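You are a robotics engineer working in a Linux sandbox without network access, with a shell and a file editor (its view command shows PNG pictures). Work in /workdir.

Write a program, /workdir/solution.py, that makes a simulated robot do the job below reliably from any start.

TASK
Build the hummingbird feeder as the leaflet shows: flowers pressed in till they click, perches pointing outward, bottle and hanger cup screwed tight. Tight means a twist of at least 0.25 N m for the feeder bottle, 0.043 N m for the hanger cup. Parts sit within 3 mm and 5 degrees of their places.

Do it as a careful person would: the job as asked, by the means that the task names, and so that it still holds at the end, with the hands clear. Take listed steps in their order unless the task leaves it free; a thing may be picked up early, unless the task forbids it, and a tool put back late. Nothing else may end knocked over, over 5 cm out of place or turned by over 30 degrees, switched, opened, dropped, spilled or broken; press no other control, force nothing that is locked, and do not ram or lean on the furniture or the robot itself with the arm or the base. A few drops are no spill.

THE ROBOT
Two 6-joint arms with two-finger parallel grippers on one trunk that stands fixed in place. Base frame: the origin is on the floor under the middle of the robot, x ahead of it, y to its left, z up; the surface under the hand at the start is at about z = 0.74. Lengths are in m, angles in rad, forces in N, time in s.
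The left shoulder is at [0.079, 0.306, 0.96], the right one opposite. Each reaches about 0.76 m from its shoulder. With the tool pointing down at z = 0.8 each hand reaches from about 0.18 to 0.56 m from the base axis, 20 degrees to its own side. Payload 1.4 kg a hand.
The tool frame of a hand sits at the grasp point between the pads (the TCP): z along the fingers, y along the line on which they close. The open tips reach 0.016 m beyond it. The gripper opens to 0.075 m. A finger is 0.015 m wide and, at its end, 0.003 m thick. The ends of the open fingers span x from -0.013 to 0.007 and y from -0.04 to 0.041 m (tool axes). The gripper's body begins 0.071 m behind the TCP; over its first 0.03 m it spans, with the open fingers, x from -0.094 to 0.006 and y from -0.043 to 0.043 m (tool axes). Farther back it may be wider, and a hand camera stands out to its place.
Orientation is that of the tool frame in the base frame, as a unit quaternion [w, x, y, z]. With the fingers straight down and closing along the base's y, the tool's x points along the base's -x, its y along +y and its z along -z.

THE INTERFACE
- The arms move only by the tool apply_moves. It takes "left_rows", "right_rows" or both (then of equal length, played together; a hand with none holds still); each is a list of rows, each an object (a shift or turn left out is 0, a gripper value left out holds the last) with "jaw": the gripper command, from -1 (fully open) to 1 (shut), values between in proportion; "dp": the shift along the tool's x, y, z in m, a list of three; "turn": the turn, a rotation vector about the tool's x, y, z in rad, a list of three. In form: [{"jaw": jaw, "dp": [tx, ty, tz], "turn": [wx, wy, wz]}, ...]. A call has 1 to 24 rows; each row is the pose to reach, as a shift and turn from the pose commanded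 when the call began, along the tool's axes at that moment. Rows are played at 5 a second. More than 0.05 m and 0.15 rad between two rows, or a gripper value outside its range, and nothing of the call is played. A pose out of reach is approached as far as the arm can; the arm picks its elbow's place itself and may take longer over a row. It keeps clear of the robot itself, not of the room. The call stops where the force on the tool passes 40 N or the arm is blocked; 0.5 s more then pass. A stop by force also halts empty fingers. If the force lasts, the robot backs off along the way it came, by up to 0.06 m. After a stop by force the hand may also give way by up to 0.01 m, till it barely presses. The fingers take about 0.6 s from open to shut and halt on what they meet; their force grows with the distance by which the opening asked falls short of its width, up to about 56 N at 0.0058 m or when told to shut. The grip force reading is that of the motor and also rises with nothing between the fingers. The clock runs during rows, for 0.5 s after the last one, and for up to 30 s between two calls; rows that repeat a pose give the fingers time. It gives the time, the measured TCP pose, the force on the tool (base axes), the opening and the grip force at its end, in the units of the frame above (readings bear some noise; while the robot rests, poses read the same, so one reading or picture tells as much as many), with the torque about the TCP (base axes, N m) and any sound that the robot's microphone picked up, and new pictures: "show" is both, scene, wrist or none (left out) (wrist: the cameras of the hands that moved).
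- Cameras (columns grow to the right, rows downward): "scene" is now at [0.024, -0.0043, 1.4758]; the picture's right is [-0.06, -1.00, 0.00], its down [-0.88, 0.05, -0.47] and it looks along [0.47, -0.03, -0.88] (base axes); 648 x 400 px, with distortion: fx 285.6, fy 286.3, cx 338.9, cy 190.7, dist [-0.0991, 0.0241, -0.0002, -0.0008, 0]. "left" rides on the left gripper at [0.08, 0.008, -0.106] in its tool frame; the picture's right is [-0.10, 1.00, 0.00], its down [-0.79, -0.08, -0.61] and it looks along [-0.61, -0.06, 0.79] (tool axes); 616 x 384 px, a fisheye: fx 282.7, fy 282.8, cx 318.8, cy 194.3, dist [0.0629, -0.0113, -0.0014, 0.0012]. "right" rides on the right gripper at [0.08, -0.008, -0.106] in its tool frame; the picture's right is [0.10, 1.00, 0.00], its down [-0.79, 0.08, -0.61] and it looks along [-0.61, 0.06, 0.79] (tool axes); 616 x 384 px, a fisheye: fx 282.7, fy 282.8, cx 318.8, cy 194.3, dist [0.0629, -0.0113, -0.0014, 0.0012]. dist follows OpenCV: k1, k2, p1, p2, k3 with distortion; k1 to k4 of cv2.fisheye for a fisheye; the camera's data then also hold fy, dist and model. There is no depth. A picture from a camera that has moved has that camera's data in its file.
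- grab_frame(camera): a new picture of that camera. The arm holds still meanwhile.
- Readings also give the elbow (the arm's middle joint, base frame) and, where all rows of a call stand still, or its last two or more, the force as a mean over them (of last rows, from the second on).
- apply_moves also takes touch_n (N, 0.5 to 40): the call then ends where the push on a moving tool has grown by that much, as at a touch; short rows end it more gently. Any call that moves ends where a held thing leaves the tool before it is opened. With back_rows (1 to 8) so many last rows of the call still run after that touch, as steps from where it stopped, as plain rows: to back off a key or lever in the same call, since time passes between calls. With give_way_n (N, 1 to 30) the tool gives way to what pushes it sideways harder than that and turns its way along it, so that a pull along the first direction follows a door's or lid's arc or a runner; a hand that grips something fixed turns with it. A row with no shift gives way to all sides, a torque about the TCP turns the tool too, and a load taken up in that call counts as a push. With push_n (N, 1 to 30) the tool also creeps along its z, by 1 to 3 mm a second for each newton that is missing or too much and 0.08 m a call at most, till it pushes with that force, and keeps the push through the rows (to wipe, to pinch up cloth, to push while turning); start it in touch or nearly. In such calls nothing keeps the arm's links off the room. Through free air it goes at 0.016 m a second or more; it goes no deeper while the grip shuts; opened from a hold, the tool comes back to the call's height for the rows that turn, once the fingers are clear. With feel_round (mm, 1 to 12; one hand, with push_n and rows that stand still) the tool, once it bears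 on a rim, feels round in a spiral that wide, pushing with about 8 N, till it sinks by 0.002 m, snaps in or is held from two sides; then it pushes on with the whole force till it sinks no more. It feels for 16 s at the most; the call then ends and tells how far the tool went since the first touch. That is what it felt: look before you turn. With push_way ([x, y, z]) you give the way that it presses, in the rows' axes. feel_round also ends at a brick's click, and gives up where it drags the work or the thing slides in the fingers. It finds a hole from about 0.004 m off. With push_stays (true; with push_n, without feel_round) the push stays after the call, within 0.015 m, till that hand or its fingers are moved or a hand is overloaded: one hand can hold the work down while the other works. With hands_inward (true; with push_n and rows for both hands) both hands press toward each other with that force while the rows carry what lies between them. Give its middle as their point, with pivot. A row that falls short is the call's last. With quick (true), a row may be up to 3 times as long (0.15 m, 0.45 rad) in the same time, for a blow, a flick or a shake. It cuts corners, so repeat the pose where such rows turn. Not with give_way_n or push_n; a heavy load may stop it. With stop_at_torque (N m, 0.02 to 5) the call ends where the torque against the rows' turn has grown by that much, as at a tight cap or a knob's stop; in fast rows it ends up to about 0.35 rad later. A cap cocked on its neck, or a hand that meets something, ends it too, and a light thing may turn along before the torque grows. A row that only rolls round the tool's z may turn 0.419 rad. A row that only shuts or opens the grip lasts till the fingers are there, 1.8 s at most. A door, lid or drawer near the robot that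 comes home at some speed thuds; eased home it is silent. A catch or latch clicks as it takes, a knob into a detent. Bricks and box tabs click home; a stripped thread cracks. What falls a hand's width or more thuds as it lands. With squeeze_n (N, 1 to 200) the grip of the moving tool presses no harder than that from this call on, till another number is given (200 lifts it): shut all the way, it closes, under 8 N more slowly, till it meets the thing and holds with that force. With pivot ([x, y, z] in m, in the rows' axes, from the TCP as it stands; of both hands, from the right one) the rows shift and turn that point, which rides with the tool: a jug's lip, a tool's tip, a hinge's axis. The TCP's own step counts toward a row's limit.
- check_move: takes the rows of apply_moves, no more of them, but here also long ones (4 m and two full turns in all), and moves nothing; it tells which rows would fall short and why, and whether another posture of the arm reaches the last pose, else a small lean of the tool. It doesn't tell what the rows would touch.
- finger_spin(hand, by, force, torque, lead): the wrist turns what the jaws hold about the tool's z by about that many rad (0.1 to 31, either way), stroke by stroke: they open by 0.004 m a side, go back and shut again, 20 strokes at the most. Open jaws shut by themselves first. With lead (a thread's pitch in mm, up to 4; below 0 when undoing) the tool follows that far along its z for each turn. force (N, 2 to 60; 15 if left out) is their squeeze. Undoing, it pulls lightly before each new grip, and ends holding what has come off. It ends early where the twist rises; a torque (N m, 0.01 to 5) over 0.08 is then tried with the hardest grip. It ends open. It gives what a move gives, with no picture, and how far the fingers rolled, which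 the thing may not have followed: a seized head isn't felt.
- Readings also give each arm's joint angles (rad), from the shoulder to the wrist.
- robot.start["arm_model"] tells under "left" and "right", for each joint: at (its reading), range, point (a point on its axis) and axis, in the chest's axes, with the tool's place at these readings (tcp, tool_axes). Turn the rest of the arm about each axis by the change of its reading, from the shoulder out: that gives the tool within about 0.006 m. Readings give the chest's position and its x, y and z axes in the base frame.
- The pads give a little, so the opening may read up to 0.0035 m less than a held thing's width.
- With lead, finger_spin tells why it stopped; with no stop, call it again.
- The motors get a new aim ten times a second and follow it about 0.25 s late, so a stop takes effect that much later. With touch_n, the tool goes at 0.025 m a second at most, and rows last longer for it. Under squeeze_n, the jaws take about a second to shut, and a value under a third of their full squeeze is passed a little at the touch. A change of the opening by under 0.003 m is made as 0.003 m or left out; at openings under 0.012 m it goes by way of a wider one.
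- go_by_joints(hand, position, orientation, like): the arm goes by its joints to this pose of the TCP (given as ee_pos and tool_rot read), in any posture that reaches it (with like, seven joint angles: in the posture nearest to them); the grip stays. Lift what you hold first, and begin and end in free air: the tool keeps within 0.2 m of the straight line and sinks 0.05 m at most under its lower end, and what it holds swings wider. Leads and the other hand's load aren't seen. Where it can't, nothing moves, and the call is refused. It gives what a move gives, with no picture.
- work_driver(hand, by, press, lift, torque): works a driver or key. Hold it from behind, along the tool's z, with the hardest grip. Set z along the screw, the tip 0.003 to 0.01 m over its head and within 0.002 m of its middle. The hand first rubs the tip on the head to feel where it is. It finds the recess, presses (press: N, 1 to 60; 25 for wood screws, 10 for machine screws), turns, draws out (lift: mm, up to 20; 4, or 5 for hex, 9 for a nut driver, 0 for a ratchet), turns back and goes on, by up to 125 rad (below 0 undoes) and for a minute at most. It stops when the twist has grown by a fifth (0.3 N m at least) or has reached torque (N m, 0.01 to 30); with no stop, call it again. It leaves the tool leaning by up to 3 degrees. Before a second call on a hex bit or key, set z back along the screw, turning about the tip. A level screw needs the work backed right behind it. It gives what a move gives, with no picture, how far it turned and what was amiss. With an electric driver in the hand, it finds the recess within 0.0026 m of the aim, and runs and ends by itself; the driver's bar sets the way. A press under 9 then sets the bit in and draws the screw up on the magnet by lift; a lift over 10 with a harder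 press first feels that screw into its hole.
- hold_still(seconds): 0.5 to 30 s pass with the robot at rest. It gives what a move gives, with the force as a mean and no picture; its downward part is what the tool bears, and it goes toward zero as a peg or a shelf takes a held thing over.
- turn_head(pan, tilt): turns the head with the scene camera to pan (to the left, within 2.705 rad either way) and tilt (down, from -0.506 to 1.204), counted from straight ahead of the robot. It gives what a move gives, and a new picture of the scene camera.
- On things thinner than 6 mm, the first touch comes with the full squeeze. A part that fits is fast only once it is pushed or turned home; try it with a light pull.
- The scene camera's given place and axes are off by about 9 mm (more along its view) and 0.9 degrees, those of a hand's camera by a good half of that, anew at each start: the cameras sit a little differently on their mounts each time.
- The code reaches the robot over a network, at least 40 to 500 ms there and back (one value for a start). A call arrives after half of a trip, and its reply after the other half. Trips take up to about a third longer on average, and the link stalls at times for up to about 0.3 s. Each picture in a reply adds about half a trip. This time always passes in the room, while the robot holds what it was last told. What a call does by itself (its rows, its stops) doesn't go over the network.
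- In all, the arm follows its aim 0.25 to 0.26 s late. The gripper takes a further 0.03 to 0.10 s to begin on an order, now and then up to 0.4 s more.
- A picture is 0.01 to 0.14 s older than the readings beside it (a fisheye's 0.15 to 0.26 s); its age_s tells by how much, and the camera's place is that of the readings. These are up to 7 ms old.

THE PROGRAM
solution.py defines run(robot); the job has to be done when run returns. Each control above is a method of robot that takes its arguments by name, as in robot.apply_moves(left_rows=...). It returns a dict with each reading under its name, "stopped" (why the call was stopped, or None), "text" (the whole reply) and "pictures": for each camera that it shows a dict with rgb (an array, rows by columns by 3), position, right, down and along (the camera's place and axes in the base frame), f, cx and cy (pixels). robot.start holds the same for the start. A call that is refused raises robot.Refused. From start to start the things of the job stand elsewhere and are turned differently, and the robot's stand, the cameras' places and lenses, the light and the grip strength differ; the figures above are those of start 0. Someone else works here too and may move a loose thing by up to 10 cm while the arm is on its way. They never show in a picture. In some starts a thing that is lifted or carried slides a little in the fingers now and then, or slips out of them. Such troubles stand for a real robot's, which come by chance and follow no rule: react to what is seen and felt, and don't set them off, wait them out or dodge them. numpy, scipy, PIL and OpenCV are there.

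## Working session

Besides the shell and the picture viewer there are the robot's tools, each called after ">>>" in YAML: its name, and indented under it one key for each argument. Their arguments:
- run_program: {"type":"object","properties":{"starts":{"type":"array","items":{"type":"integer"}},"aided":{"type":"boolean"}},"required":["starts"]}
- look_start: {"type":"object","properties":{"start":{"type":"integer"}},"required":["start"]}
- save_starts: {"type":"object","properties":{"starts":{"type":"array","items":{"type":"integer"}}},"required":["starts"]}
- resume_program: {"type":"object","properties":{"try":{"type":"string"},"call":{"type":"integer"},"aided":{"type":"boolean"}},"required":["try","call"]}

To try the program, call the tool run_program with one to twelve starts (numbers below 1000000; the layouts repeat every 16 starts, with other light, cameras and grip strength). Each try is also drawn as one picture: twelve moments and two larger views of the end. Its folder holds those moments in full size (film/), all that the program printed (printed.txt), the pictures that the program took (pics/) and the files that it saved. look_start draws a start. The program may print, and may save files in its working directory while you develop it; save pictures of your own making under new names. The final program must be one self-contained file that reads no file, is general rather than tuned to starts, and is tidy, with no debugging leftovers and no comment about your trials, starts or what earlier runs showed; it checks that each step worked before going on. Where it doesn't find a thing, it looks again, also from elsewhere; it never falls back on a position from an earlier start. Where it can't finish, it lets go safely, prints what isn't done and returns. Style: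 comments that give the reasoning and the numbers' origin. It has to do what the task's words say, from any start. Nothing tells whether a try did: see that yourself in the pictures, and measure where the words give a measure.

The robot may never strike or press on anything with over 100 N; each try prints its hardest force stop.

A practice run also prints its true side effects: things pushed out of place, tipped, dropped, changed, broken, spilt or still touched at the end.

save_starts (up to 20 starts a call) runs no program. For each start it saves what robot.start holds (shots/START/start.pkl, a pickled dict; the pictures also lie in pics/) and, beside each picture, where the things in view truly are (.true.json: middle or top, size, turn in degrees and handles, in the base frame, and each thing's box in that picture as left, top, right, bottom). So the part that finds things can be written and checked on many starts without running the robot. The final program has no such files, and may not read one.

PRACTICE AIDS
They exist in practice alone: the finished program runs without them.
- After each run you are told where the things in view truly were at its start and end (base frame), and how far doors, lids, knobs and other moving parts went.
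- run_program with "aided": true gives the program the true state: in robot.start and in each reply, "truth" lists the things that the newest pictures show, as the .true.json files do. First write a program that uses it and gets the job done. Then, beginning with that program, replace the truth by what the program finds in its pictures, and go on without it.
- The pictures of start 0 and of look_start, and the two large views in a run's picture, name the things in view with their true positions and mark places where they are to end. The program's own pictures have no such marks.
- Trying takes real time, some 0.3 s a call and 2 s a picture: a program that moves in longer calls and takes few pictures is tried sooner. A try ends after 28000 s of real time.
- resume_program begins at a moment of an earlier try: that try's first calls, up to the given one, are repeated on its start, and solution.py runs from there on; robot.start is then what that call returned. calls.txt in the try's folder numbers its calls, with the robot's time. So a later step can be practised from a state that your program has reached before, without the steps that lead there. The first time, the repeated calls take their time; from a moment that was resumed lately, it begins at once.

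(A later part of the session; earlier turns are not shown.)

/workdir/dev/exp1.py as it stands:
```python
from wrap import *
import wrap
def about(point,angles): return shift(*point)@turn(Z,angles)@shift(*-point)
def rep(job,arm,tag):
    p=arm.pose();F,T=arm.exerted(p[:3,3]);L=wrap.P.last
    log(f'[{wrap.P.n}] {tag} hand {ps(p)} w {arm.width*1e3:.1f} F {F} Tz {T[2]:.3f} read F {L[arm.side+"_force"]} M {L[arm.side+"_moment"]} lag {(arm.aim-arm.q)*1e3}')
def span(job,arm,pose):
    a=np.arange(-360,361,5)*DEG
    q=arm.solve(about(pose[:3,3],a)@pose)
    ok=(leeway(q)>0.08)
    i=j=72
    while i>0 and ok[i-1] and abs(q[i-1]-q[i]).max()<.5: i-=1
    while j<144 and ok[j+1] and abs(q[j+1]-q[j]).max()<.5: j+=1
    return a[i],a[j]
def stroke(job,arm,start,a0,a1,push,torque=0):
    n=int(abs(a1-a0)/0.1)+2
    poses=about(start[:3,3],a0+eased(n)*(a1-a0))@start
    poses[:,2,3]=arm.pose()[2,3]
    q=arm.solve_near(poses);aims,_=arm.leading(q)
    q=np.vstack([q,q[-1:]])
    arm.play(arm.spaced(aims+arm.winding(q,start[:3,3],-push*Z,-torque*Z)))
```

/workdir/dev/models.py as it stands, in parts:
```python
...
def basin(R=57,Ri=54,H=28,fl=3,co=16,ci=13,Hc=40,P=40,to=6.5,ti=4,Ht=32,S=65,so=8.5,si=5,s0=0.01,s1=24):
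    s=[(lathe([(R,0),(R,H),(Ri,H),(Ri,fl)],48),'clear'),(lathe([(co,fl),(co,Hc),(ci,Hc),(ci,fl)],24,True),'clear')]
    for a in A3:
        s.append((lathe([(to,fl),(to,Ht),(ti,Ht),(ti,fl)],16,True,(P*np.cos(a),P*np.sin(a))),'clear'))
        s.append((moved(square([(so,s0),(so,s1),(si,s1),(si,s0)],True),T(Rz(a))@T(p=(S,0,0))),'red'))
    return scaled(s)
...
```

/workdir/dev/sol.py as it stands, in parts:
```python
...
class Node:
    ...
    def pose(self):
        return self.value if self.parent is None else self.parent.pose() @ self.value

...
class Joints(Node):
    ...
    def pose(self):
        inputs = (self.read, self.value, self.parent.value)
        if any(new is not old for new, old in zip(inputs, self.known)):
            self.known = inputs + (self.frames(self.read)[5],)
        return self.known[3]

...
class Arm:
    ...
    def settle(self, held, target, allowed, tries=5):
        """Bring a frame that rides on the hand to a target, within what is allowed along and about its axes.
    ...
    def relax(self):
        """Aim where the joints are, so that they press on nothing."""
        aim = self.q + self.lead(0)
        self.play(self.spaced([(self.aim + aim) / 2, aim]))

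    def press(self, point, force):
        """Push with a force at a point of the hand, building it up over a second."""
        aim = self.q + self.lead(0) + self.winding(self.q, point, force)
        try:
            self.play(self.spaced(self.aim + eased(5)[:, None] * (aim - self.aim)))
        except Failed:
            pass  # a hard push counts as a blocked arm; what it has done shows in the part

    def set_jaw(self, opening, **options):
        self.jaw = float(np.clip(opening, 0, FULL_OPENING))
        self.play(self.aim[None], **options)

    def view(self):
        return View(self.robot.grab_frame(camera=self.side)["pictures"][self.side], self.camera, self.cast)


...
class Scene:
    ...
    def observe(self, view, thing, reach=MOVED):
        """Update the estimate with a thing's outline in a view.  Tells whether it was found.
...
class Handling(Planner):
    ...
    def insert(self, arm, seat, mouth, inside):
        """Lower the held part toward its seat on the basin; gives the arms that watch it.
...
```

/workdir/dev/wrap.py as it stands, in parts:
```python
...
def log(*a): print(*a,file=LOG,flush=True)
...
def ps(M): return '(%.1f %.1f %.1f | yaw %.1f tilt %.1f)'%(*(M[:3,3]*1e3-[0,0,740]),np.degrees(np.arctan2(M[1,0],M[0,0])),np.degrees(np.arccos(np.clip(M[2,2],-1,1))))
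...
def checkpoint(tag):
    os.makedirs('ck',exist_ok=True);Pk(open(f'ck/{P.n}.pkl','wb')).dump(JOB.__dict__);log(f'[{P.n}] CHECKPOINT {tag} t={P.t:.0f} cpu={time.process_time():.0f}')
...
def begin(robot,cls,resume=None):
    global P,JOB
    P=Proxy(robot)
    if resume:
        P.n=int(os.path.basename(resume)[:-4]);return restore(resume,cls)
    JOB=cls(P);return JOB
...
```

```bash
cd /workdir/dev/src; cat 80_plans.py 87_sliding.py; cat ../wrap.py ../lg.sh ../ed.py
```

```text
# ---------------------------------------------------------------- choosing grips

BACK = 0.035  # the fingers come to a grip, and leave it, straight along themselves from this far
LIFT = 0.03
LEAST = 1.2 * MM  # the tightest clearance that is planned for fingers
HANDOVER = 2.5  # its cost, against those of tight or awkward grips
# The giver's hand poses that are tried for a hand-over: in front of the robot, a little above the table.
MEETINGS = combos(shift([0.33, 0.41]), shift(y=[-0.1, 0, 0.1]), shift(z=TABLE + np.array([0.09, 0.15])), all_turns(70, 10))


Pick = namedtuple("Pick", "cost thing arm index grip width opening")


def awkwardness(postures, clearance):
    """A cost for tight spots and for postures near the arm's limits; infinite where it does not go at all."""
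    free = leeway(postures).min(-1)
    return np.where((free > 0.06) & (clearance > LEAST), 2 * ramp(free, 0.35, 0.06) + 3 * ramp(clearance, 6 * MM, LEAST), np.inf)


def along(poses, distances):
    return poses[..., None, :, :] @ shift(z=-np.asarray(distances))


class Planner(Finder):
    """Which hand takes a part, and how, so that it can be mounted; by way of the other hand if need be."""

    def hand_clearance(self, arm, postures, openings, without):
        """The least clearance over each row of postures (n, m, 6), with each row's opening."""
        least = np.full(len(postures), -1.0)
        for opening in np.unique(openings):
            rows = np.flatnonzero((openings == opening) & (leeway(postures).min(-1) > 0.06))
            for some in np.array_split(rows, len(rows) // 100 + 1):
                centres, radii = arm_spheres(arm.joints.frames(postures[some]), opening)
                least[some] = np.minimum(self.clearance(centres, radii, without, 6 * MM), from_refusal(arm, postures[some], opening)).min(-1)
        return least

    def picks(self, arm, thing, lean=0.0):
        """All ways to take a thing where it lies.  lean: tilts its grips, which are 15 degrees apart, a little more."""
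        grips = thing.kind.grips
        leaning = grips.poses @ turn(Y, lean)
        poses = thing.pose() @ leaning
        postures = arm.solve(np.concatenate([along(poses, [0, 0.012, BACK]), (shift(z=LIFT) @ poses)[:, None]], 1))
        openings = np.minimum(grips.widths + [[16 * MM], [9 * MM]], FULL_OPENING)
        costs = np.array([awkwardness(postures, self.hand_clearance(arm, postures, some, [thing]))
                          + ramp(grips.gaps[k], 4 * MM, 0) + 0.6 * k for k, some in enumerate(openings)])
        choice = costs.argmin(0), np.arange(len(poses))
        costs = costs[choice] + 1.5 * (1 + poses[:, 2, 2]) + 0.8 * (grips.widths < 6 * MM) + thing.trouble(arm)
        return [Pick(costs[k], thing, arm, k, leaning[k], grips.widths[k], openings[choice][k]) for k in np.flatnonzero(np.isfinite(costs))]

    def all_picks(self, things, lean=0.0):
        return sorted((pick for thing in things for arm in self.arms for pick in self.picks(arm, thing, lean)), key=lambda pick: pick.cost)

    def puts(self, arm, thing, grips, widths, seats):
        """For each grip: what it costs to mount the thing with it, and the best of the seats (basin's frame)."""
        poses = (self.basin.pose() @ seats)[None] @ grips[:, None]
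        flat = poses.reshape(-1, 4, 4)
        postures = arm.solve(np.concatenate([along(flat, [0, 0.015, BACK]), (shift(z=LIFT) @ flat)[:, None]], 1))
        openings = np.repeat(widths, len(seats)) + 7 * MM
        costs = awkwardness(postures, self.hand_clearance(arm, postures, openings, [thing])) + 5 * (1 + flat[:, 2, 2])
        # A camera that is nearly level with the part sees neither the seat nor, behind the collar, the part.
        costs += 8 * ramp(unit((flat @ arm.camera.value)[:, :3, 3] - flat[:, :3, 3])[:, 2], 0.5, 0.1)
        costs = costs.reshape(len(grips), len(seats))
        return costs.min(1), seats[costs.argmin(1)]

    def meetings(self, giver):
        postures = giver.solve(MEETINGS)
        good = leeway(postures) > 0.2
        centres, radii = arm_spheres(giver.joints.frames(postures[good]), 0.04)
        good[good] = np.minimum(self.clearance(centres, radii), from_refusal(giver, postures[good], 0.04)) > 0.9 * ROOM
        return MEETINGS[good], postures[good]

    def meeting(self, giver, thing, grip, other_grip, choices):
        """The cost of a hand-over between two grips, and the giver's posture for it."""
        taker, (poses, postures) = self.other(giver), choices
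        parts = poses @ inverse(grip)
        takes = taker.solve(along(parts @ other_grip, [0, BACK]))
        backs = giver.solve(poses @ shift(z=-BACK))
        # Low, and not over the basin, in case the part should drop.
        costs = (awkwardness(np.concatenate([takes, postures[:, None], backs[:, None]], 1), ROOM) + (parts[:, 2, 3] - TABLE) / 0.12
                 + ramp(np.linalg.norm(parts[:, :2, 3] - self.basin.pose()[:2, 3], axis=1), 0.14, 0.08)
                 + 2 * ramp(parts[:, 0, 3] - self.edge, 0.08, 0))
        for k in np.argsort(costs)[:12]:
            if np.isinf(costs[k]):
                break
            centres, radii = arm_spheres(taker.joints.frames(takes[k]), FULL_OPENING)
            own_centres, own_radii = arm_spheres(giver.joints.frames(postures[k]), 0.04)
            links = len(LINK_SPHERES)
            apart = min(gaps(centres[:, -links:], radii[-links:], own_centres, own_radii).min(),
                        gaps(centres, radii, own_centres[-links:], own_radii[-links:]).min())
            points = apply(parts[k], thing.shape.skin(8 * MM)[0])
            if min(apart, self.clearance(centres, radii, [thing]).min(), self.clearance(points, 0.005, [thing]),
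                   from_refusal(taker, takes[k], FULL_OPENING).min()) > 0.9 * ROOM:
                return costs[k], postures[k]
        return np.inf, None

    @staticmethod
    def share(grip, width, other_grips, other_widths):
        """The gap between two hands on one part, as the second comes open and the first leaves open."""
        out = []
        for other, other_width in zip(inverse(grip) @ other_grips, other_widths):
            least = -1.0
            if other[2, 2] < 0.55:  # nearer to parallel than this, the grippers' bodies always meet
                least = 1.0
                for first, second, pose in ((width, other_width + 11 * MM, other), (other_width, width + 8 * MM, inverse(other))):
                    still, moving = hand_spheres(first), hand_spheres(second)
                    if least > 0:
                        least = min(least, gaps(apply(along(pose, [0, 0.01, 0.022]), moving[:, :3]), moving[:, 3], still[:, :3], still[:, 3]).min())
            out.append(least)
        return np.array(out)

    def onward(self, giver, thing, grip, width, goals, depth):
        """The cheapest way on from a grip by hand-overs: its cost, the taker's grip and the giver's posture.

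        goals: for each arm, what it costs to mount the thing with each grip.
        """
        taker, grips = self.other(giver), thing.kind.grips
        costs = goals[taker].copy() if depth == 1 else np.zeros(len(grips.poses))
        usable = np.flatnonzero(np.isfinite(costs))
        between = self.share(grip, width, grips.poses[usable], grips.widths[usable])
        costs[usable] += np.where(between > 1.5 * MM, 3 * ramp(between, 7 * MM, 1.5 * MM), np.inf)
        best = np.inf, None, None
        for k in np.argsort(costs)[:8 if depth == 1 else 25]:
            if costs[k] + HANDOVER * depth >= best[0]:
                break
            cost, posture = self.meeting(giver, thing, grip, grips.poses[k], self.choices[giver])
            if depth > 1 and np.isfinite(cost):
                cost += self.onward(taker, thing, grips.poses[k], grips.widths[k], goals, depth - 1)[0]
            best = min(best, (costs[k] + cost + HANDOVER, k, posture), key=lambda way: way[0])
        return best

    def goals(self, thing, seats, arms):
        """What it costs each arm to mount a thing with each of its grips."""
        grips, costs = thing.kind.grips, {}
        self.choices = {arm: self.meetings(arm) for arm in self.arms}
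        for arm in self.arms:
            costs[arm] = np.full(len(grips.poses), np.inf)
            if arm in arms:
                costs[arm][grips.mounts] = self.puts(arm, thing, grips.poses[grips.mounts], grips.widths[grips.mounts], seats)[0]
        return costs

    def plan(self, things, goals):
        """The pick that leads to mounting one of the things most easily, or None."""
        for lean in np.array([0, 5, -5]) * DEG:
            picks = self.all_picks(things, lean)
            least, best = min([(np.inf, None)] + [(pick.cost + goals[pick.arm][pick.index], pick) for pick in picks], key=lambda way: way[0])
            for depth, count in ((1, 60), (2, 6)):
                floor = HANDOVER * depth + min(costs.min() for costs in goals.values())
                for pick in picks[:count]:
                    if pick.cost + floor + 1 < least and (depth == 1 or best is None):
                        cost = pick.cost + self.onward(pick.arm, pick.thing, pick.grip, pick.width, goals, depth)[0]
                        least, best = min((least, best), (cost, pick), key=lambda way: way[0])
            if best:
                return best


# ---------------------------------------------------------------- sliding the basin

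SHOULDERS = np.array([[0.06, 0.3], [0.06, -0.3]])
PERCH_SEATS = turn(Z, THIRDS) @ shift(SOCKET_CIRCLE * MM, 0, 0.0034)
# Where the perches will be, and the fingers that set them.
APRON = apply(PERCH_SEATS, np.array([[33, -21, 25], [33, 0, 25], [33, 21, 25], [0, -20, 25], [0, 20, 25]]) * MM).reshape(-1, 3)


class Sliding(Handling):
    """The basin is slid by one of its sockets to where the hands can work on it."""

    def unease(self, poses, reach, apron):
        """A cost for each place of the basin: 1 for each cm by which the nearer arm is farther off than reach."""
        radii = np.sort(np.linalg.norm(poses[:, None, :2, 3] - SHOULDERS, axis=2), 1)
        costs = 100 * np.maximum(radii[:, 0] - reach, 0) + 20 * np.maximum(radii[:, 1] - reach - 0.07, 0)
        costs += 100 * np.maximum(max(self.edge + 0.08, DECK[0] + 0.19) - poses[:, 0, 3], 0) ** 0.7
        if apron:
            costs += 8 * ramp(self.clearance(apply(poses, APRON), 0.0, self.family(self.basin), 0.03, False), 0.03, 0)
        return costs

    def slide_path(self, target):
        """The basin's poses straight to a target, or None if it would touch something on the way."""
        start = self.basin.pose()
        way, yaw = target[:3, 3] - start[:3, 3], to_twist(inverse(start) @ target)[5]
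        shares = eased(int((np.linalg.norm(way) + 0.1 * abs(yaw)) / 0.008) + 3)
        poses = shift(*(shares[:, None] * way).T) @ start @ turn(Z, shares * yaw)
        points = np.vstack([apply(local, shape.skin(8 * MM)[0]) for shape, local in self.members(self.basin)])
        points = points[np.hypot(points[:, 0], points[:, 1]) > 0.052]
        gap = self.clearance(apply(poses[::2], points), 0.0, self.family(self.basin), table=False)
        return poses if gap.min() > min(0.012, gap[0] - 2 * MM) and gap[-1] > 0.012 else None

    def plan_slide(self, reach, apron):
        """The best slide that is worth its trouble, as the pick and the basin's poses; or None."""
        start, steps = self.basin.pose(), np.arange(-12, 13) * 0.02
        targets = combos(shift(steps[:18]), shift(y=steps), start, turn(Z, np.array([0, -25, 25, -50, 50]) * DEG))
        costs = (self.unease(targets, reach, apron) + np.linalg.norm(targets[:, :3, 3] - start[:3, 3], axis=1) / 0.06
                 + angle_between(targets, start))
        worth = np.flatnonzero(costs < self.unease(start[None], reach, apron)[0] - 1.5)
        picks = self.all_picks([self.basin])[:30] if len(worth) else []
        for index in worth[np.argsort(costs[worth])][:600]:
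            poses = self.slide_path(targets[index])
            for pick in picks if poses is not None else ():
                hands = np.concatenate([poses[::3] @ pick.grip, along(poses[-1] @ pick.grip, [0, BACK])])
                if self.hand_clearance(pick.arm, pick.arm.solve(hands)[None], np.array([pick.opening]), self.family(self.basin))[0] > 4 * MM:
                    return pick, poses

    def bring_near(self, reach, apron):
        """Slide the basin, in up to three legs, while that gains anything."""
        for _ in range(3):
            slide = self.plan_slide(reach, apron)
            if slide is None:
                return
            pick, poses = slide
            arm = pick.arm
            self.park(self.other(arm))
            self.grasp(pick)
            grip = inverse(self.basin.pose()) @ arm.pose()
            try:
                arm.follow(arm.solve_near(poses @ grip))
            finally:
                self.basin.stand(arm.pose() @ inverse(grip), 4 * MM)
            self.open_up(arm)
            self.back_off(arm)
            self.sight(arm, self.basin)
"""dev wrapper: logging, overlays, checkpoints"""
import sys,os,time,pickle,traceback,importlib
sys.path.insert(0,'/workdir/dev')
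import build, numpy as np, cv2
import sol
from sol import *
np.set_printoptions(precision=3,suppress=True,linewidth=200)
LOG=open('log.txt','a')
def log(*a): print(*a,file=LOG,flush=True)
class Proxy:
    def __init__(s,r): s.r=r;s.n=0;s.start=r.start;s.Refused=r.Refused;s.last=r.start;s.t=0
    def __getattr__(s,k):
        f=getattr(s.r,k)
        def g(**kw):
            s.n+=1
            try: r=f(**kw)
            except s.r.Refused as e:
                log(f'[{s.n}] REFUSED',k,e);raise
            if 'time_s' in r: s.t=r['time_s'];s.last=r
            extra=[l for l in r.get('text','').split('\n') if l and not l.startswith(('time_s','left_','right_','stops so far','chest','head pan','left joints','right joints'))]
            if k!='grab_frame' and not (k=='check_move' and 'short' not in r['text']) and (extra or r.get('stopped')): log(f'[{s.n}] {k}:',' | '.join(extra)[:400])
            return r
        return g
P=None;JOB=None
def overlay(view,bodies_own,others,z=None,size=330):
    U=[view.project(view.outline(sh,p,others+bodies_own)[0]) for sh,p in bodies_own]
    U=np.vstack(U)
    if len(U)<3: U=np.array([[0,0],[600,380.]])
    c=(U.min(0)+U.max(0))/2;h=max(np.ptp(U,axis=0).max()/2+14,25);z=size/2/h
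    M=np.array([[z,0,size/2-z*c[0]],[0,z,size/2-z*c[1]]])
    im=cv2.warpAffine(np.clip(view.image*1.25,0,255).astype(np.uint8)[:,:,::-1],M,(size,size),flags=cv2.INTER_CUBIC)
    for p in (U@M[:,:2].T+M[:,2]).round().astype(int): cv2.circle(im,tuple(p.tolist()),0,(255,255,0),2 if z>2.5 else 1)
    return im
def save(name,im,text=''):
    os.makedirs('ov',exist_ok=True);cv2.putText(im,f'{name} {text}',(3,12),0,.42,(255,255,255),1);cv2.imwrite(f'ov/{name}.jpg',im)
def nm(t): return t.kind.name.split()[-1 if t.kind is CUP else 0]+(str(JOB.things.index(t)) if t.kind in(FLOWER,PERCH) else 'B' if t.kind.colour==BOARD else '')
def ps(M): return '(%.1f %.1f %.1f | yaw %.1f tilt %.1f)'%(*(M[:3,3]*1e3-[0,0,740]),np.degrees(np.arctan2(M[1,0],M[0,0])),np.degrees(np.arccos(np.clip(M[2,2],-1,1))))
def tw(t): return '[%.1f %.1f %.1f mm %.1f %.1f %.1f deg]'%(*(t[:3]*1e3),*np.degrees(t[3:]))
FITS=[]
_fi=Fit.__init__
def fi(s,*a): _fi(s,*a);FITS.append(s)
Fit.__init__=fi
def cam(view): return 'S' if view.camera is JOB.head else 'L' if view.camera is JOB.left.camera else 'R'
_ob=Scene.observe
def ob(s,view,thing,reach=0.13):
    FITS.clear();before=inverse(view.camera.pose())@thing.pose();v0=thing.value;t=time.time()
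    ok=_ob(s,view,thing,reach)
    after=inverse(view.camera.pose())@thing.pose();d=to_twist(inverse(before)@after)
    sup=' '.join('%.2f'%f.support for f in FITS)
    log(f'[{P.n}] obs {cam(view)} {nm(thing)} {"ok" if ok else "NO"} sup {sup} n {FITS[0].count[1]:.0f} rel {tw(d)} own {np.linalg.norm(v0[:3,3]-thing.value[:3,3])*1e3:.1f} {time.time()-t:.1f}s')
    if reach or not ok:
        fam=s.family(thing);save(f'{P.n:04d}{cam(view)}_{nm(thing)}',overlay(view,[(m.shape,m.pose()) for m in fam],s.bodies(fam)),('ok ' if ok else 'NO ')+'%.2f'%max(f.support for f in FITS))
    return ok
Scene.observe=ob
_sf=Scene.see_fingers
def sf(s,arm,view):
    FITS.clear();b=arm.camera.value;ok=_sf(s,arm,view)
    log(f'[{P.n}] fingers {cam(view)} sup {max(f.support for f in FITS):.2f} cam {tw(to_twist(inverse(b)@arm.camera.value))}')
    save(f'{P.n:04d}{cam(view)}_fingers',overlay(view,[(fingers_shape(arm.width),arm.pose())],[]));return ok
Scene.see_fingers=sf
J=[]
_ju=Scene.judge
def ju(s,*a):
    r=_ju(s,*a);J.append(r[0]);return r
Scene.judge=ju
_id=Scene.identify
def idn(s,views,place,things):
    J.clear();t=time.time();th=_id(s,views,place,things)
    log(f'[{P.n}] IDENT at {place[:2]} ->',nm(th)+ps(th.pose()) if th else None,np.round(sorted(J)[::-1][:6],2),f'{time.time()-t:.1f}s')
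    for k,v in enumerate(views):
        if th: save(f'{P.n:04d}id{k}_{nm(th)}',overlay(v,[(th.shape,th.pose())],s.bodies([th])),'%.2f'%max(J))
        else: save(f'{P.n:04d}id{k}_none',overlay(v,[(things[0].shape,shift(*place))],[]),'%.2f'%max(J))
    return th
Scene.identify=idn
REC=open('rec.pkl','ab')
_up=Scene.update
def up(s,view,nodes,fit):
    if view.camera is not s.head:
        arm=s.left if view.camera is s.left.camera else s.right;own=adjoint(fit.measured[0]);H=own.T@fit.terms[0][0]@own
        pickle.dump(dict(n=P.n,side=arm.side,q=arm.q,aim=arm.aim,play=arm.joints.play,width=arm.width,thing=nm(nodes[0]) if isinstance(nodes[0],Thing) else 'fingers',
            rel=inverse(view.pose)@fit.pose,H=H,sup=fit.support,world=fit.pose,mount=arm.camera.value,parent=nodes[0].parent is not None),REC);REC.flush()
    _up(s,view,nodes,fit)
Scene.update=up
_F=Failed.__init__
def finit(s,*a):
    _F(s,*a);log(f'[{P.n if P else 0}] FAILED',*a)
    if JOB is not None and isinstance(P,Proxy): os.makedirs('ck',exist_ok=True);Pk(open(f'ck/{P.n}.pkl','wb')).dump(JOB.__dict__)
Failed.__init__=finit
class Pk(pickle.Pickler):
    def persistent_id(s,o):
        if isinstance(o,Proxy): return 'robot'
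        return IDS.get(id(o))
class Un(pickle.Unpickler):
    def persistent_load(s,k): return P if k=='robot' else OBJ[k]
OBJ={k:v for k,v in vars(sol).items() if isinstance(v,Kind) or k.startswith('SLACK')}
OBJ.update({f'B{i}':b for i,b in enumerate(BOARDS)});OBJ.update({k+'.shape':v.shape for k,v in list(OBJ.items()) if isinstance(v,Kind)})
IDS={id(v):k for k,v in OBJ.items()}
def checkpoint(tag):
    os.makedirs('ck',exist_ok=True);Pk(open(f'ck/{P.n}.pkl','wb')).dump(JOB.__dict__);log(f'[{P.n}] CHECKPOINT {tag} t={P.t:.0f} cpu={time.process_time():.0f}')
def restore(path,cls):
    global JOB
    JOB=cls.__new__(cls);JOB.__dict__.update(Un(open(path,'rb')).load())
    for t in JOB.things: t.failed=[f for f in getattr(t,'failed',[]) if isinstance(f,Pick)]
    for a in JOB.arms:
        if not hasattr(a,'lags'): a.lags=np.array([-FRICTION,FRICTION])
        if not hasattr(a,"force"): a.force=np.zeros(3);a.twist=0.
    return JOB
def begin(robot,cls,resume=None):
    global P,JOB
    P=Proxy(robot)
    if resume:
        P.n=int(os.path.basename(resume)[:-4]);return restore(resume,cls)
    JOB=cls(P);return JOB
def state():
    for t in JOB.things:
        if t.known: log('  ',nm(t),ps(t.pose()),'mid',t.middle())
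        else: log('  ',nm(t),'unknown')

_se=Arm.settle
def se(s,held,target,allowed,tries=5):
    n=P.n;m0=to_twist(inverse(s.pose()@held)@target);ok=_se(s,held,target,allowed,tries)
    log(f'[{P.n}] settle {s.side[0]} {"ok" if ok else "NO"} {P.n-n} {tw(m0)} -> {tw(to_twist(inverse(s.pose()@held)@target))}');return ok
Arm.settle=se
def traced(cls,name,before=None,after=None):
    f=getattr(cls,name)
    def g(s,*a,**k):
        if before: log(f'[{P.n}] >{name}',before(s,*a,**k))
        r=f(s,*a,**k)
        if after: log(f'[{P.n}] <{name}',after(s,r,*a,**k))
        return r
    setattr(cls,name,g)
def gr(t,k):
    g=t.kind.grips;return f'k{k} w{g.widths[k]*1e3:.0f} at {g.poses[k][:3,3]*1e3} z {g.poses[k][:3,2]}'
traced(Handling,'grasp',lambda s,p:f'{p.arm.side} {nm(p.thing)} {ps(p.thing.pose())} {gr(p.thing,p.index)} open {p.opening*1e3:.0f} tilt {np.degrees(np.arccos(-(p.thing.pose()@p.grip)[2,2])):.0f} c {p.cost:.1f}')
traced(Handling,'take',None,lambda s,r,p:(checkpoint('held0'),f'width {p.arm.width*1e3:.1f} grip off {tw(to_twist(p.thing.value@p.grip))}')[1])
traced(Handling,'hand_over',lambda s,a,k,p:f'{a.side} {gr(a.held,k)} at {ps(a.read_pose(p))}',lambda s,r,a,k,p:f'width {s.other(a).width*1e3:.1f} grip off {tw(to_twist(s.other(a).held.value@s.other(a).held.kind.grips.poses[k]))}')
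traced(Handling,'insert',lambda s,a,seat,*r:f'{a.side} seat {seat[:3,3]*1e3} basin {ps(s.basin.pose())}')
traced(Handling,'watch',None,lambda s,r,arms,t:f'{r}/{len(arms)} in base {ps(shift(z=.74)@inverse(s.basin.pose())@t.pose())} sd {tw(np.sqrt(np.abs(np.diag(s.doubt(t,s.basin)))))} F {arms[0].force[2]}')
traced(Arm,'press',None,lambda s,r,p,f:f'{f} z {s.pose()[2,3]*1e3-740:.1f} F {P.last[s.side+"_force"]} w {s.width*1e3:.1f}')
FR=open('fr.pkl','ab')
_pl=Arm.play
def pl(s,aims,**o):
    q0,a0=s.q,s.aim
    try: _pl(s,aims,**o)
    finally: pickle.dump(dict(n=P.n,side=s.side,q0=q0,a0=a0,aims=np.array(aims),q=s.q,held=s.held and s.held.kind.name,F=P.last[s.side+'_force'],M=P.last[s.side+'_moment']),FR);FR.flush()
Arm.play=pl
traced(Handling,'lay_down',lambda s,a:f'{a.side} {nm(a.held)}')
traced(Job,'mount',None,lambda s,r,st:checkpoint('mounted '+list(s.done)[-1]))
traced(Job,'fetch',None,lambda s,r,st:checkpoint('held '+r[1].name))
traced(Sliding,'plan_slide',None,lambda s,r,reach,ap:f'{ps(s.basin.pose())} unease {s.unease(s.basin.pose()[None],reach,ap)[0]:.1f} edge {s.edge:.3f} '+(f'-> {ps(r[1][-1])} {s.unease(r[1][-1:],reach,ap)[0]:.1f}' if r else 'none'))
#!/bin/bash
# lg.sh RUN [level]: brief log
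f=$(ls -d /workdir/runs/$1* | head -1)/log.txt
if [ "$2" = v ]; then P="XXX"; elif [ "$2" = m ]; then P="settle . ok|obs . .* ok|<fetch|<mount|^   "; else P="settle |obs . .* ok|<fetch|<mount|^   |<watch|<press|fingers [LR] sup|CHECKPOINT held|^  File|IDENT.*B\(|sup 0.00 n 0"; fi
grep -v -E "$P" $f | cut -c1-${W:-175}
def sub(p,a,b):
    p=p if '/' in p else '/workdir/dev/'+p if p.endswith('.py') else __import__('glob').glob(f'/workdir/dev/src/{p}*')[0]
    s=open(p).read();assert s.count(a)==1,(p,s.count(a),a);open(p,'w').write(s.replace(a,b))
def between(p,a,b,new):
    p=p if '/' in p else __import__('glob').glob(f'/workdir/dev/src/{p}*')[0]
    s=open(p).read();i=s.index(a);j=s.index(b,i+1) if b else len(s);open(p,'w').write(s[:i]+new+s[j:])
```

```bash
cd /workdir; tail -30 runs/032_start11/log.txt | cut -c1-220; sed -n 1,211p dev/src/20_shapes.py | grep -n -A16 -E "def (cup_shape|bottle_shape|basin_shape)"
```

```text
[1197] settle l ok 3 [-1.8 1.8 -0.1 mm 0.1 0.0 -0.3 deg] -> [0.5 0.4 0.3 mm 0.7 0.5 -0.0 deg]
[1199] regrip a 0 hand (376.7 37.8 191.6 | yaw -113.1 tilt 178.9) w 45.0 F [-2.622  1.424 -1.382] Tz 0.152 read F [0.1, -0.3, 0.3] M [0.03, -0.05, -0.01] lag [ 1.024 -1.677  4.532 -3.235  0.12   0.76 ]
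[1199] CHECKPOINT regrip t=2286 cpu=20
[1200] <press [-0.  -0.  -3.5] z 190.6 F [-2.0, 0.5, 1.1] w 45.0
[1200] press hand (376.7 38.5 190.6 | yaw -113.1 tilt 179.0) w 45.0 F [-1.735  0.843 -3.849] Tz 0.099 read F [-2.0, 0.5, 1.1] M [-0.04, -0.04, -0.04] lag [ 1.225 13.436 12.503  0.038 12.974  0.822]
[1201] a -30 tot 390 hand (376.8 38.3 190.3 | yaw -142.8 tilt 178.5) w 45.0 F [ 4.415 -4.806 -1.597] Tz -0.401 read F [-0.8, 1.5, 3.1] M [0.06, 0.17, -0.03] lag [ 9.986 24.654  4.704 -0.425  8.87  -7.377]
[1202] a -60 tot 420 hand (377.1 38.0 190.1 | yaw -173.2 tilt 179.1) w 44.8 F [11.186 -8.869  1.515] Tz -0.547 read F [-1.1, 1.2, 2.8] M [-0.03, -0.05, 0.02] lag [ 5.855 29.507 -2.128  0.483  7.463 -5.944]
[1203] obs L basin ok sup 0.61 0.61 0.62 0.10 0.25 n 709 rel [0.1 0.1 -0.3 mm 0.1 0.1 -0.1 deg] own 0.1 2.3s
basin (374.9 37.6 1.2 | yaw -138.9 tilt 0.4)
[1207] settle l ok 1 [-0.9 0.9 -0.0 mm 0.2 0.2 -0.8 deg] -> [0.7 -0.5 -0.8 mm 0.7 0.5 -0.5 deg]
[1209] regrip a 0 hand (376.3 37.5 190.6 | yaw -113.7 tilt 178.9) w 45.2 F [-2.943  1.59  -1.638] Tz 0.170 read F [-0.9, -0.3, 0.2] M [-0.01, -0.02, 0.05] lag [ 1.212 -1.124  5.71  -1.237  0.045  0.825]
[1209] CHECKPOINT regrip t=2306 cpu=22
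[1210] <press [-0.  -0.  -3.5] z 189.9 F [-0.5, 0.0, 1.7] w 45.2
[1210] press hand (376.1 38.1 189.9 | yaw -113.6 tilt 179.0) w 45.2 F [-0.612  0.043 -3.422] Tz 0.035 read F [-0.5, 0.0, 1.7] M [-0.02, -0.02, 0.0] lag [ 1.564 15.078 10.967  0.74  14.353  0.74 ]
[1211] a -30 tot 450 hand (376.5 37.7 189.6 | yaw -142.7 tilt 178.4) w 45.2 F [ 4.374 -4.875 -1.539] Tz -0.446 read F [-1.0, 1.5, 2.1] M [0.08, 0.02, 0.05] lag [ 10.903  24.326   4.479  -0.257  10.888 -11.35 ]
[1212] a -60 tot 480 hand (377.6 38.1 189.5 | yaw -172.9 tilt 178.9) w 45.2 F [ 8.849 -7.658  0.437] Tz -0.505 read F [-0.5, 0.2, 2.8] M [0.2, 0.1, 0.04] lag [ 8.221 28.066  0.503 -1.153 10.625 -7.846]
[1213] obs L basin ok sup 0.61 0.61 0.60 0.10 0.25 n 701 rel [-0.1 0.4 -0.2 mm 0.1 0.1 -0.0 deg] own 0.0 2.4s
basin (374.9 37.6 1.2 | yaw -139.0 tilt 0.4)
[1217] settle l ok 1 [-0.9 0.9 -0.0 mm 0.3 0.2 -0.7 deg] -> [0.3 0.4 -0.9 mm 0.4 0.4 -0.5 deg]
[1219] regrip a 0 hand (376.3 36.9 188.0 | yaw -113.7 tilt 178.7) w 45.4 F [-2.462  1.274 -1.166] Tz 0.144 read F [-0.4, 0.7, 0.9] M [0.03, -0.04, -0.01] lag [ 1.229 -1.913  4.051 -2.383  1.453  0.724]
[1219] CHECKPOINT regrip t=2326 cpu=25
[1220] <press [-0.  -0.  -3.5] z 187.1 F [-0.2, 0.3, 3.7] w 45.4
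[1220] press hand (376.9 37.9 187.1 | yaw -113.6 tilt 178.8) w 45.4 F [-1.634  0.196 -3.659] Tz 0.091 read F [-0.2, 0.3, 3.7] M [-0.02, -0.03, 0.0] lag [ 3.599 13.916 12.092  1.852 14.878  1.486]
[1221] a -30 tot 510 hand (376.8 37.7 187.0 | yaw -142.9 tilt 178.3) w 45.4 F [-3.769  0.457 -5.397] Tz 0.078 read F [-2.0, 1.6, 2.0] M [-0.08, -0.07, 0.04] lag [ 9.801 17.448 15.993 -9.656 11.583 -6.079]
[1222] a -60 tot 540 hand (377.1 37.7 186.8 | yaw -173.0 tilt 178.8) w 45.4 F [ 4.987 -4.705 -1.479] Tz -0.336 read F [-1.5, 1.6, 2.1] M [-0.14, 0.02, 0.01] lag [ 6.872 24.806  4.953 -5.368 10.945 -7.6  ]
[1223] obs L basin ok sup 0.62 0.62 0.61 0.11 0.25 n 704 rel [-0.2 0.6 -0.3 mm 0.1 0.1 -0.0 deg] own 0.0 1.9s
basin (375.0 37.5 1.2 | yaw -139.0 tilt 0.4)
[1227] settle l ok 1 [-1.3 1.2 -0.0 mm 0.0 0.1 -0.5 deg] -> [0.4 0.0 -1.1 mm 0.3 0.6 -0.3 deg]
[1229] regrip a 0 hand (376.3 37.2 185.3 | yaw -113.4 tilt 179.0) w 45.0 F [-2.223  1.232 -1.047] Tz 0.129 read F [0.4, 0.1, -0.9] M [-0.03, 0.0, 0.0] lag [ 0.797 -1.642  3.898 -0.88   0.432  0.644]
[1229] CHECKPOINT regrip t=2346 cpu=27
131:def basin_shape(outer=56.6, inner=53.1, foot=3, rim=26, floor=4.7, neck_outer=17.2, neck_inner=13.6, neck_top=38.6,
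132-                tube_outer=7.2, tube_inner=4.3, tube_top=32.2, socket_outer=8.3, socket_inner=5.3,
133-                socket_foot=0.9, socket_top=22.2):
134-    socket = square_tube(socket_outer, socket_inner, socket_foot, socket_top, (SOCKET_CIRCLE, 0))
135-    return Shape([(lathe([(outer, foot), (outer, rim), (inner, rim), (inner, floor)], 48), CLEAR),
136-                  (tube(neck_outer, neck_inner, floor, neck_top, 24), CLEAR)]
137-                 + [(tube(tube_outer, tube_inner, floor, tube_top, 14, c), CLEAR) for c in on_thirds(TUBE_CIRCLE)]
138-                 + [(placed(socket, turn(Z, a)), RED) for a in THIRDS])
139-
140-
141-def cover_shape(outer=57, thick=3, hole=8.1, collar_outer=23.3, collar_inner=18.3, top=17.6):
142-    holes = [ring(collar_inner + 1, 24)] + [ring(hole, 16, c) for c in on_thirds(TUBE_CIRCLE)]
143-    return Shape([(plate(ring(outer, 48), holes, 0, thick), RED),
144-                  (tube(collar_outer, collar_inner, 0.01, top, 32), RED)])
145-
146-
147-def flower_shape(stem=3.7, tip=2.3, under=15.7, top=23.5, petal=4.95, petal_circle=7.5):
--
162:def bottle_shape(neck=12.6, neck_top=19.3, shoulder=22.5, belly=27.7, belly0=29, belly1=117.5, crown=18.5,
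163-                 crown_top=132, cap=12.3, cap_top=136, stud=3.6, top=147):
164-    wall = [(neck, 0), (neck, neck_top), (shoulder, neck_top + 0.1), *((belly, z) for z in np.linspace(belly0, belly1, 5)), (crown, crown_top)]
165-    return Shape([(lathe(wall, 64), TINTED), (lathe([(cap, crown_top + 0.01), (cap, cap_top), (stud, cap_top), (stud, top)], 20), RED)])
166-
167-
168:def cup_shape(boss=9.4, bore=5.2, under=12.9, outer=22.6, inner=20.3, rim=32.8, eye=8.6, eye_z=47, wire=1.6):
169-    wall = [(bore, 9), (bore, 0), (boss, 0), (boss, under), (outer, under), (outer, rim), (inner, rim), (inner, under + 2)]
170-    hoop = lathe([(eye + wire * np.cos(a), wire * np.sin(a)) for a in circle(6)], 14, hollow=True)
171-    return Shape([(lathe(wall, 24), COPPER), (rod((0, 0, under), (0, 0, eye_z - eye), wire), COPPER),
172-                  (placed(hoop, shift(z=eye_z) @ turn(X, np.pi / 2)), COPPER)])
173-
174-
175-def board_shape(length, width, fittings):
176-    slab = prism(oblong(-length / 2, length / 2, -width / 2, width / 2), 0, 8)
177-    return Shape([(solid, BOARD) for solid in [slab] + fittings])
178-
179-
180-def rack_shape(ring_x=-46, outer=22.2, inner=14.4, top=29.6, pin_x=48, pin=2.5, pin_top=21):
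181-    return board_shape(190, 90, [tube(outer, inner, 7, top, 20, (ring_x, 0)),
182-                                 prism(ring(pin, 8, (pin_x, 0)), 7, pin_top)])
183-
184-
```

```bash
cd /workdir; ls runs | tail -5; ls runs/032_start11/ck; tail -3 runs/032_start11/calls.txt | cut -c1-200; ls start0/pics
```

```text
028_start11
029_start11
030_start11
031_start11
032_start11
1148.pkl
1157.pkl
1169.pkl
1178.pkl
1187.pkl
1199.pkl
1209.pkl
1219.pkl
1229.pkl
1227 2342.7 s apply_moves
1228 2343.9 s apply_moves
1229 2346.2 s apply_moves
000_left.json
000_left.png
000_right.json
000_right.png
000_scene.json
000_scene.png
```

```bash
cd /workdir; cat > solution.py <<'EOF'
import sys; sys.path.insert(0,'/workdir/dev')
from exp1 import *
def run(robot):
    job=begin(robot,Job,'/workdir/runs/032_start11/ck/1229.pkl')
    try:
        arm=job.left;spot=job.right;cup=job.cup
        start=arm.pose();start[2,3]=0.74+0.190
        lo,hi=span(job,arm,start);log('span',np.degrees([lo,hi]),arm.q)
        a=0;y0=None;total=540
        def yaw():
            job.observe(arm.view(),job.basin,0);p=job.basin.pose();log('basin',ps(p));return np.arctan2(p[1,0],p[0,0])
        y0=yaw();turned=False
        for k in range(16):
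            arm.relax();arm.set_jaw(0.06)
            if a: stroke(job,arm,start,a,0,0);a=0
            arm.settle(np.eye(4),start,FOR_GRIP)
            arm.relax();arm.set_jaw(0,squeeze_n=15)
            arm.press(arm.pose()[:3,3],-3.5*Z);rep(job,arm,'press')
            for j in range(2):
                stroke(job,arm,start,a,a-35*DEG,3.5);a-=35*DEG;total+=35;rep(job,arm,'a %.0f tot %d'%(np.degrees(a),total))
            job.observe(arm.view(),job.basin);p=job.basin.pose();log('basin',ps(p));y=np.arctan2(p[1,0],p[0,0])
            if abs((y-y0+np.pi)%(2*np.pi)-np.pi)>5*DEG: checkpoint('turned');turned=True;break
        if turned:
            arm.relax();arm.set_jaw(0.06)
            stroke(job,arm,start,a,0,0);a=0
            arm.settle(np.eye(4),start,FOR_GRIP)
            arm.relax();arm.set_jaw(0,squeeze_n=25);checkpoint('seated regrip')
            for push in (2,4,6,9,12,16,20):
                arm.press(arm.pose()[:3,3],-push*Z)
                stroke(job,arm,start,a,a-10*DEG,push);a-=10*DEG;rep(job,arm,'push %d a %.0f'%(push,np.degrees(a)))
                job.observe(arm.view(),job.basin);p=job.basin.pose();log('basin',ps(p))
    except Exception:
        log(traceback.format_exc()); print('EXC')
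EOF
```

```text
(no output)
```

>>> resume_program:
  try: "032_start11"
  call: 1229

```text
start 11: the program ran to its end; ended at 2586 s after 131 calls; force stops 0; side effects: hb hanger is still touched; picture: runs/033_start11/film.png
truly, at the start (base frame, m): feeder basin middle [0.425, 0.039, 0.76], turned -79.0 degrees; feeder cover middle [0.338, 0.229, 0.749], turned 70.0 degrees; feeder perch middle [0.464, -0.422, 0.747], turned -174.0 degrees; feeder perch middle [0.42, -0.168, 0.765], turned 72.0 degrees; feeder perch middle [0.231, -0.102, 0.747], turned 139.0 degrees; feeder flower middle [0.365, 0.338, 0.752], turned 27.0 degrees; feeder flower middle [0.307, 0.109, 0.752], turned 20.0 degrees; feeder flower middle [0.276, 0.053, 0.752], turned 66.0 degrees; feeder bottle middle [0.252, -0.2, 0.768], turned -107.0 degrees; hanger cup middle [0.296, -0.292, 0.763], turned -121.0 degrees; bottle rack middle [0.33, -0.16, 0.755], turned -90.0 degrees; perch board middle [0.454, -0.233, 0.755], turned -89.0 degrees; water filter leaflet middle [0.631, -0.19, 0.873], turned 90.0 degrees; flower board middle [0.46, 0.29, 0.752], turned -90.0 degrees; feeder leaflet middle [0.638, 0.257, 0.873], turned -90.0 degrees
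truly, at the end (base frame, m): feeder basin middle [0.399, 0.04, 0.76], turned 104.0 degrees; feeder cover middle [0.39, 0.038, 0.775], turned -136.0 degrees; feeder perch middle [0.333, 0.096, 0.761], turned 135.0 degrees; feeder perch middle [0.369, -0.04, 0.761], turned -105.0 degrees; feeder flower middle [0.38, 0.0, 0.772], turned -15.0 degrees; feeder flower middle [0.362, 0.067, 0.772], turned 76.0 degrees; feeder bottle middle [0.39, 0.038, 0.837], turned 122.0 degrees; hanger cup middle [0.39, 0.038, 0.929], turned 74.0 degrees; bottle rack middle [0.33, -0.16, 0.755], turned -90.0 degrees; flower board middle [0.46, 0.29, 0.752], turned -90.0 degrees; perch board middle [0.454, -0.233, 0.755], turned -89.0 degrees; feeder leaflet middle [0.638, 0.257, 0.873], turned -90.0 degrees; water filter leaflet middle [0.631, -0.19, 0.873], turned 90.0 degrees
EXC
```

```bash
cd /workdir; grep -v -E "settle|obs |<press" runs/033_start11/log.txt | sed -E 's/F \[[^]]*\] Tz [-0-9.]* //; s/lag.*//' | cut -c1-200
```

```text
span [-220.   10.] [0.559 0.524 1.374 1.192 1.522 1.726]
basin (375.0 37.3 1.2 | yaw -139.0 tilt 0.4)
[1236] press hand (376.7 38.3 189.4 | yaw -113.3 tilt 178.9) w 44.8 read F [-2.1, 1.7, 2.7] M [-0.08, -0.11, 0.05] 
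[1237] a -35 tot 575 hand (376.5 36.8 189.4 | yaw -148.7 tilt 179.1) w 44.8 read F [-0.9, 1.9, 2.9] M [-0.12, -0.09, 0.0] 
[1238] a -70 tot 610 hand (376.4 37.7 189.5 | yaw 178.6 tilt 179.0) w 44.8 read F [-1.3, 1.3, 2.7] M [0.1, 0.06, 0.03] 
basin (375.1 37.3 1.2 | yaw -139.0 tilt 0.5)
[1245] press hand (378.1 38.4 188.6 | yaw -108.9 tilt 179.2) w 45.0 read F [-1.1, 0.8, 3.2] M [-0.04, -0.2, 0.0] 
[1246] a -35 tot 645 hand (379.2 38.1 188.0 | yaw -146.0 tilt 179.2) w 44.8 read F [0.1, -0.1, 2.8] M [0.14, 0.14, 0.0] 
[1247] a -70 tot 680 hand (379.9 37.3 187.9 | yaw 178.9 tilt 179.5) w 44.8 read F [-0.2, 1.0, 2.4] M [0.02, 0.04, 0.0] 
basin (375.2 37.3 1.2 | yaw -139.0 tilt 0.5)
[1259] press hand (378.5 38.0 188.1 | yaw -106.1 tilt 179.8) w 45.2 read F [0.1, 0.4, 4.1] M [-0.04, -0.18, 0.01] 
[1260] a -35 tot 715 hand (377.8 37.1 187.5 | yaw -146.2 tilt 179.0) w 45.2 read F [-0.1, -0.1, 3.0] M [0.15, 0.11, 0.02] 
[1261] a -70 tot 750 hand (378.9 36.9 187.6 | yaw 178.9 tilt 179.1) w 45.2 read F [-0.1, 1.4, 0.4] M [-0.17, -0.04, 0.01] 
basin (375.3 37.2 1.2 | yaw -139.0 tilt 0.5)
[1273] press hand (379.6 37.3 190.5 | yaw -103.7 tilt 179.4) w 45.4 read F [-1.4, 0.1, 2.6] M [-0.08, -0.18, -0.04] 
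[1274] a -35 tot 785 hand (377.8 35.7 190.1 | yaw -146.1 tilt 178.8) w 45.4 read F [0.1, 1.0, 4.0] M [-0.01, -0.03, 0.06] 
[1275] a -70 tot 820 hand (379.5 36.8 190.0 | yaw 178.9 tilt 179.1) w 45.4 read F [0.4, 0.3, 4.7] M [0.01, 0.06, 0.05] 
basin (375.4 37.2 1.2 | yaw -139.0 tilt 0.5)
[1287] press hand (379.5 37.8 185.2 | yaw -103.9 tilt 178.9) w 45.0 read F [0.7, -0.1, 3.8] M [-0.07, -0.17, -0.02] 
[1288] a -35 tot 855 hand (377.8 35.9 184.3 | yaw -145.8 tilt 178.9) w 45.0 read F [-1.6, 0.2, 2.0] M [0.04, 0.06, 0.02] 
[1289] a -70 tot 890 hand (379.4 37.1 184.3 | yaw 179.1 tilt 179.2) w 45.0 read F [-0.3, 1.7, 1.5] M [-0.1, 0.03, 0.02] 
basin (375.5 37.2 1.2 | yaw -139.0 tilt 0.5)
[1301] press hand (379.1 36.8 189.5 | yaw -104.5 tilt 179.9) w 45.2 read F [-1.2, -0.3, 2.9] M [-0.06, -0.18, 0.0] 
[1302] a -35 tot 925 hand (377.3 35.5 189.0 | yaw -145.7 tilt 178.7) w 45.2 read F [-0.8, 0.6, 3.2] M [0.16, 0.11, -0.04] 
[1303] a -70 tot 960 hand (378.7 36.9 188.9 | yaw 179.2 tilt 179.1) w 45.0 read F [0.0, 0.8, 3.6] M [0.07, 0.04, 0.01] 
basin (375.5 37.2 1.2 | yaw -139.0 tilt 0.5)
[1315] press hand (379.1 36.8 187.6 | yaw -104.0 tilt 179.5) w 45.4 read F [-0.8, 0.3, 1.3] M [-0.06, -0.2, -0.02] 
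[1316] a -35 tot 995 hand (377.4 35.5 187.3 | yaw -145.9 tilt 178.6) w 45.4 read F [-2.3, 1.5, 2.2] M [-0.1, -0.14, 0.01] 
[1317] a -70 tot 1030 hand (378.8 36.9 187.5 | yaw 179.0 tilt 179.0) w 45.4 read F [-1.4, 2.0, 0.9] M [-0.14, -0.01, 0.0] 
basin (375.6 37.1 1.3 | yaw -139.0 tilt 0.6)
[1329] press hand (379.3 36.5 189.0 | yaw -103.9 tilt 179.6) w 45.4 read F [-0.7, 0.2, 3.2] M [-0.07, -0.15, 0.04] 
[1330] a -35 tot 1065 hand (377.2 35.5 188.9 | yaw -145.5 tilt 178.7) w 45.4 read F [-2.2, 1.3, 0.9] M [0.0, -0.09, 0.11] 
[1331] a -70 tot 1100 hand (378.6 35.6 188.8 | yaw 179.9 tilt 179.0) w 45.4 read F [-1.9, 0.8, 2.6] M [-0.09, 0.05, 0.08] 
basin (376.3 35.7 0.8 | yaw -171.7 tilt 0.2)
[1332] CHECKPOINT turned t=2532 cpu=15
[1342] CHECKPOINT seated regrip t=2551 cpu=15
[1344] push 2 a -10 hand (378.9 41.4 191.7 | yaw -119.9 tilt 179.6) w 44.6 read F [-1.4, 0.8, 0.5] M [0.02, -0.03, 0.09] 
basin (375.7 38.6 0.7 | yaw 175.0 tilt 0.1)
[1347] push 4 a -20 hand (379.5 38.3 191.1 | yaw -130.6 tilt 179.5) w 44.6 read F [-1.6, 0.9, 3.3] M [0.01, -0.04, 0.1] 
basin (375.7 36.3 0.3 | yaw 164.4 tilt 0.1)
[1350] push 6 a -30 hand (378.7 38.2 190.5 | yaw -139.6 tilt 179.2) w 44.6 read F [-0.4, 1.9, 5.8] M [0.06, 0.02, 0.18] 
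basin (374.5 37.0 -0.2 | yaw 155.4 tilt 0.1)
[1353] push 9 a -40 hand (378.2 37.0 190.0 | yaw -149.2 tilt 179.0) w 44.6 read F [-1.6, 1.1, 7.6] M [0.0, 0.01, 0.24] 
basin (373.9 36.6 -0.2 | yaw 146.3 tilt 0.1)
[1356] push 12 a -50 hand (376.9 37.1 189.3 | yaw -159.0 tilt 178.7) w 44.6 read F [-1.1, 1.5, 11.1] M [0.04, 0.03, 0.3] 
basin (372.5 37.2 -0.3 | yaw 138.4 tilt 0.0)
[1359] apply_moves: left hand out of reach, approached as far as the arm can: row 4 (row 4: the arm would meet the other arm; short by 0.0 m and 0.052 rad)
[1360] FAILED the left arm stopped: out of reach
Traceback (most recent call last):
  File "solution.py", line 30, in run
    stroke(job,arm,start,a,a-10*DEG,push);a-=10*DEG;rep(job,arm,'push %d a %.0f'%(push,np.degrees(a)))
    ~~~~~~^^^^^^^^^^^^^^^^^^^^^^^^^^^^^^^
  File "/workdir/dev/exp1.py", line 21, in stroke
    arm.play(arm.spaced(aims+arm.winding(q,start[:3,3],-push*Z,-torque*Z)))
    ~~~~~~~~^^^^^^^^^^^^^^^^^^^^^^^^^^^^^^^^^^^^^^^^^^^^^^^^^^^^^^^^^^^^^^^
  File "/workdir/dev/wrap.py", line 144, in pl
    try: _pl(s,aims,**o)
         ~~~^^^^^^^^^^^^
  File "/workdir/dev/sol.py", line 869, in play
    raise Failed(f"the {self.side} arm stopped: {reply['stopped'] or 'out of reach'}")
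sol.Failed: the left arm stopped: out of reach
```

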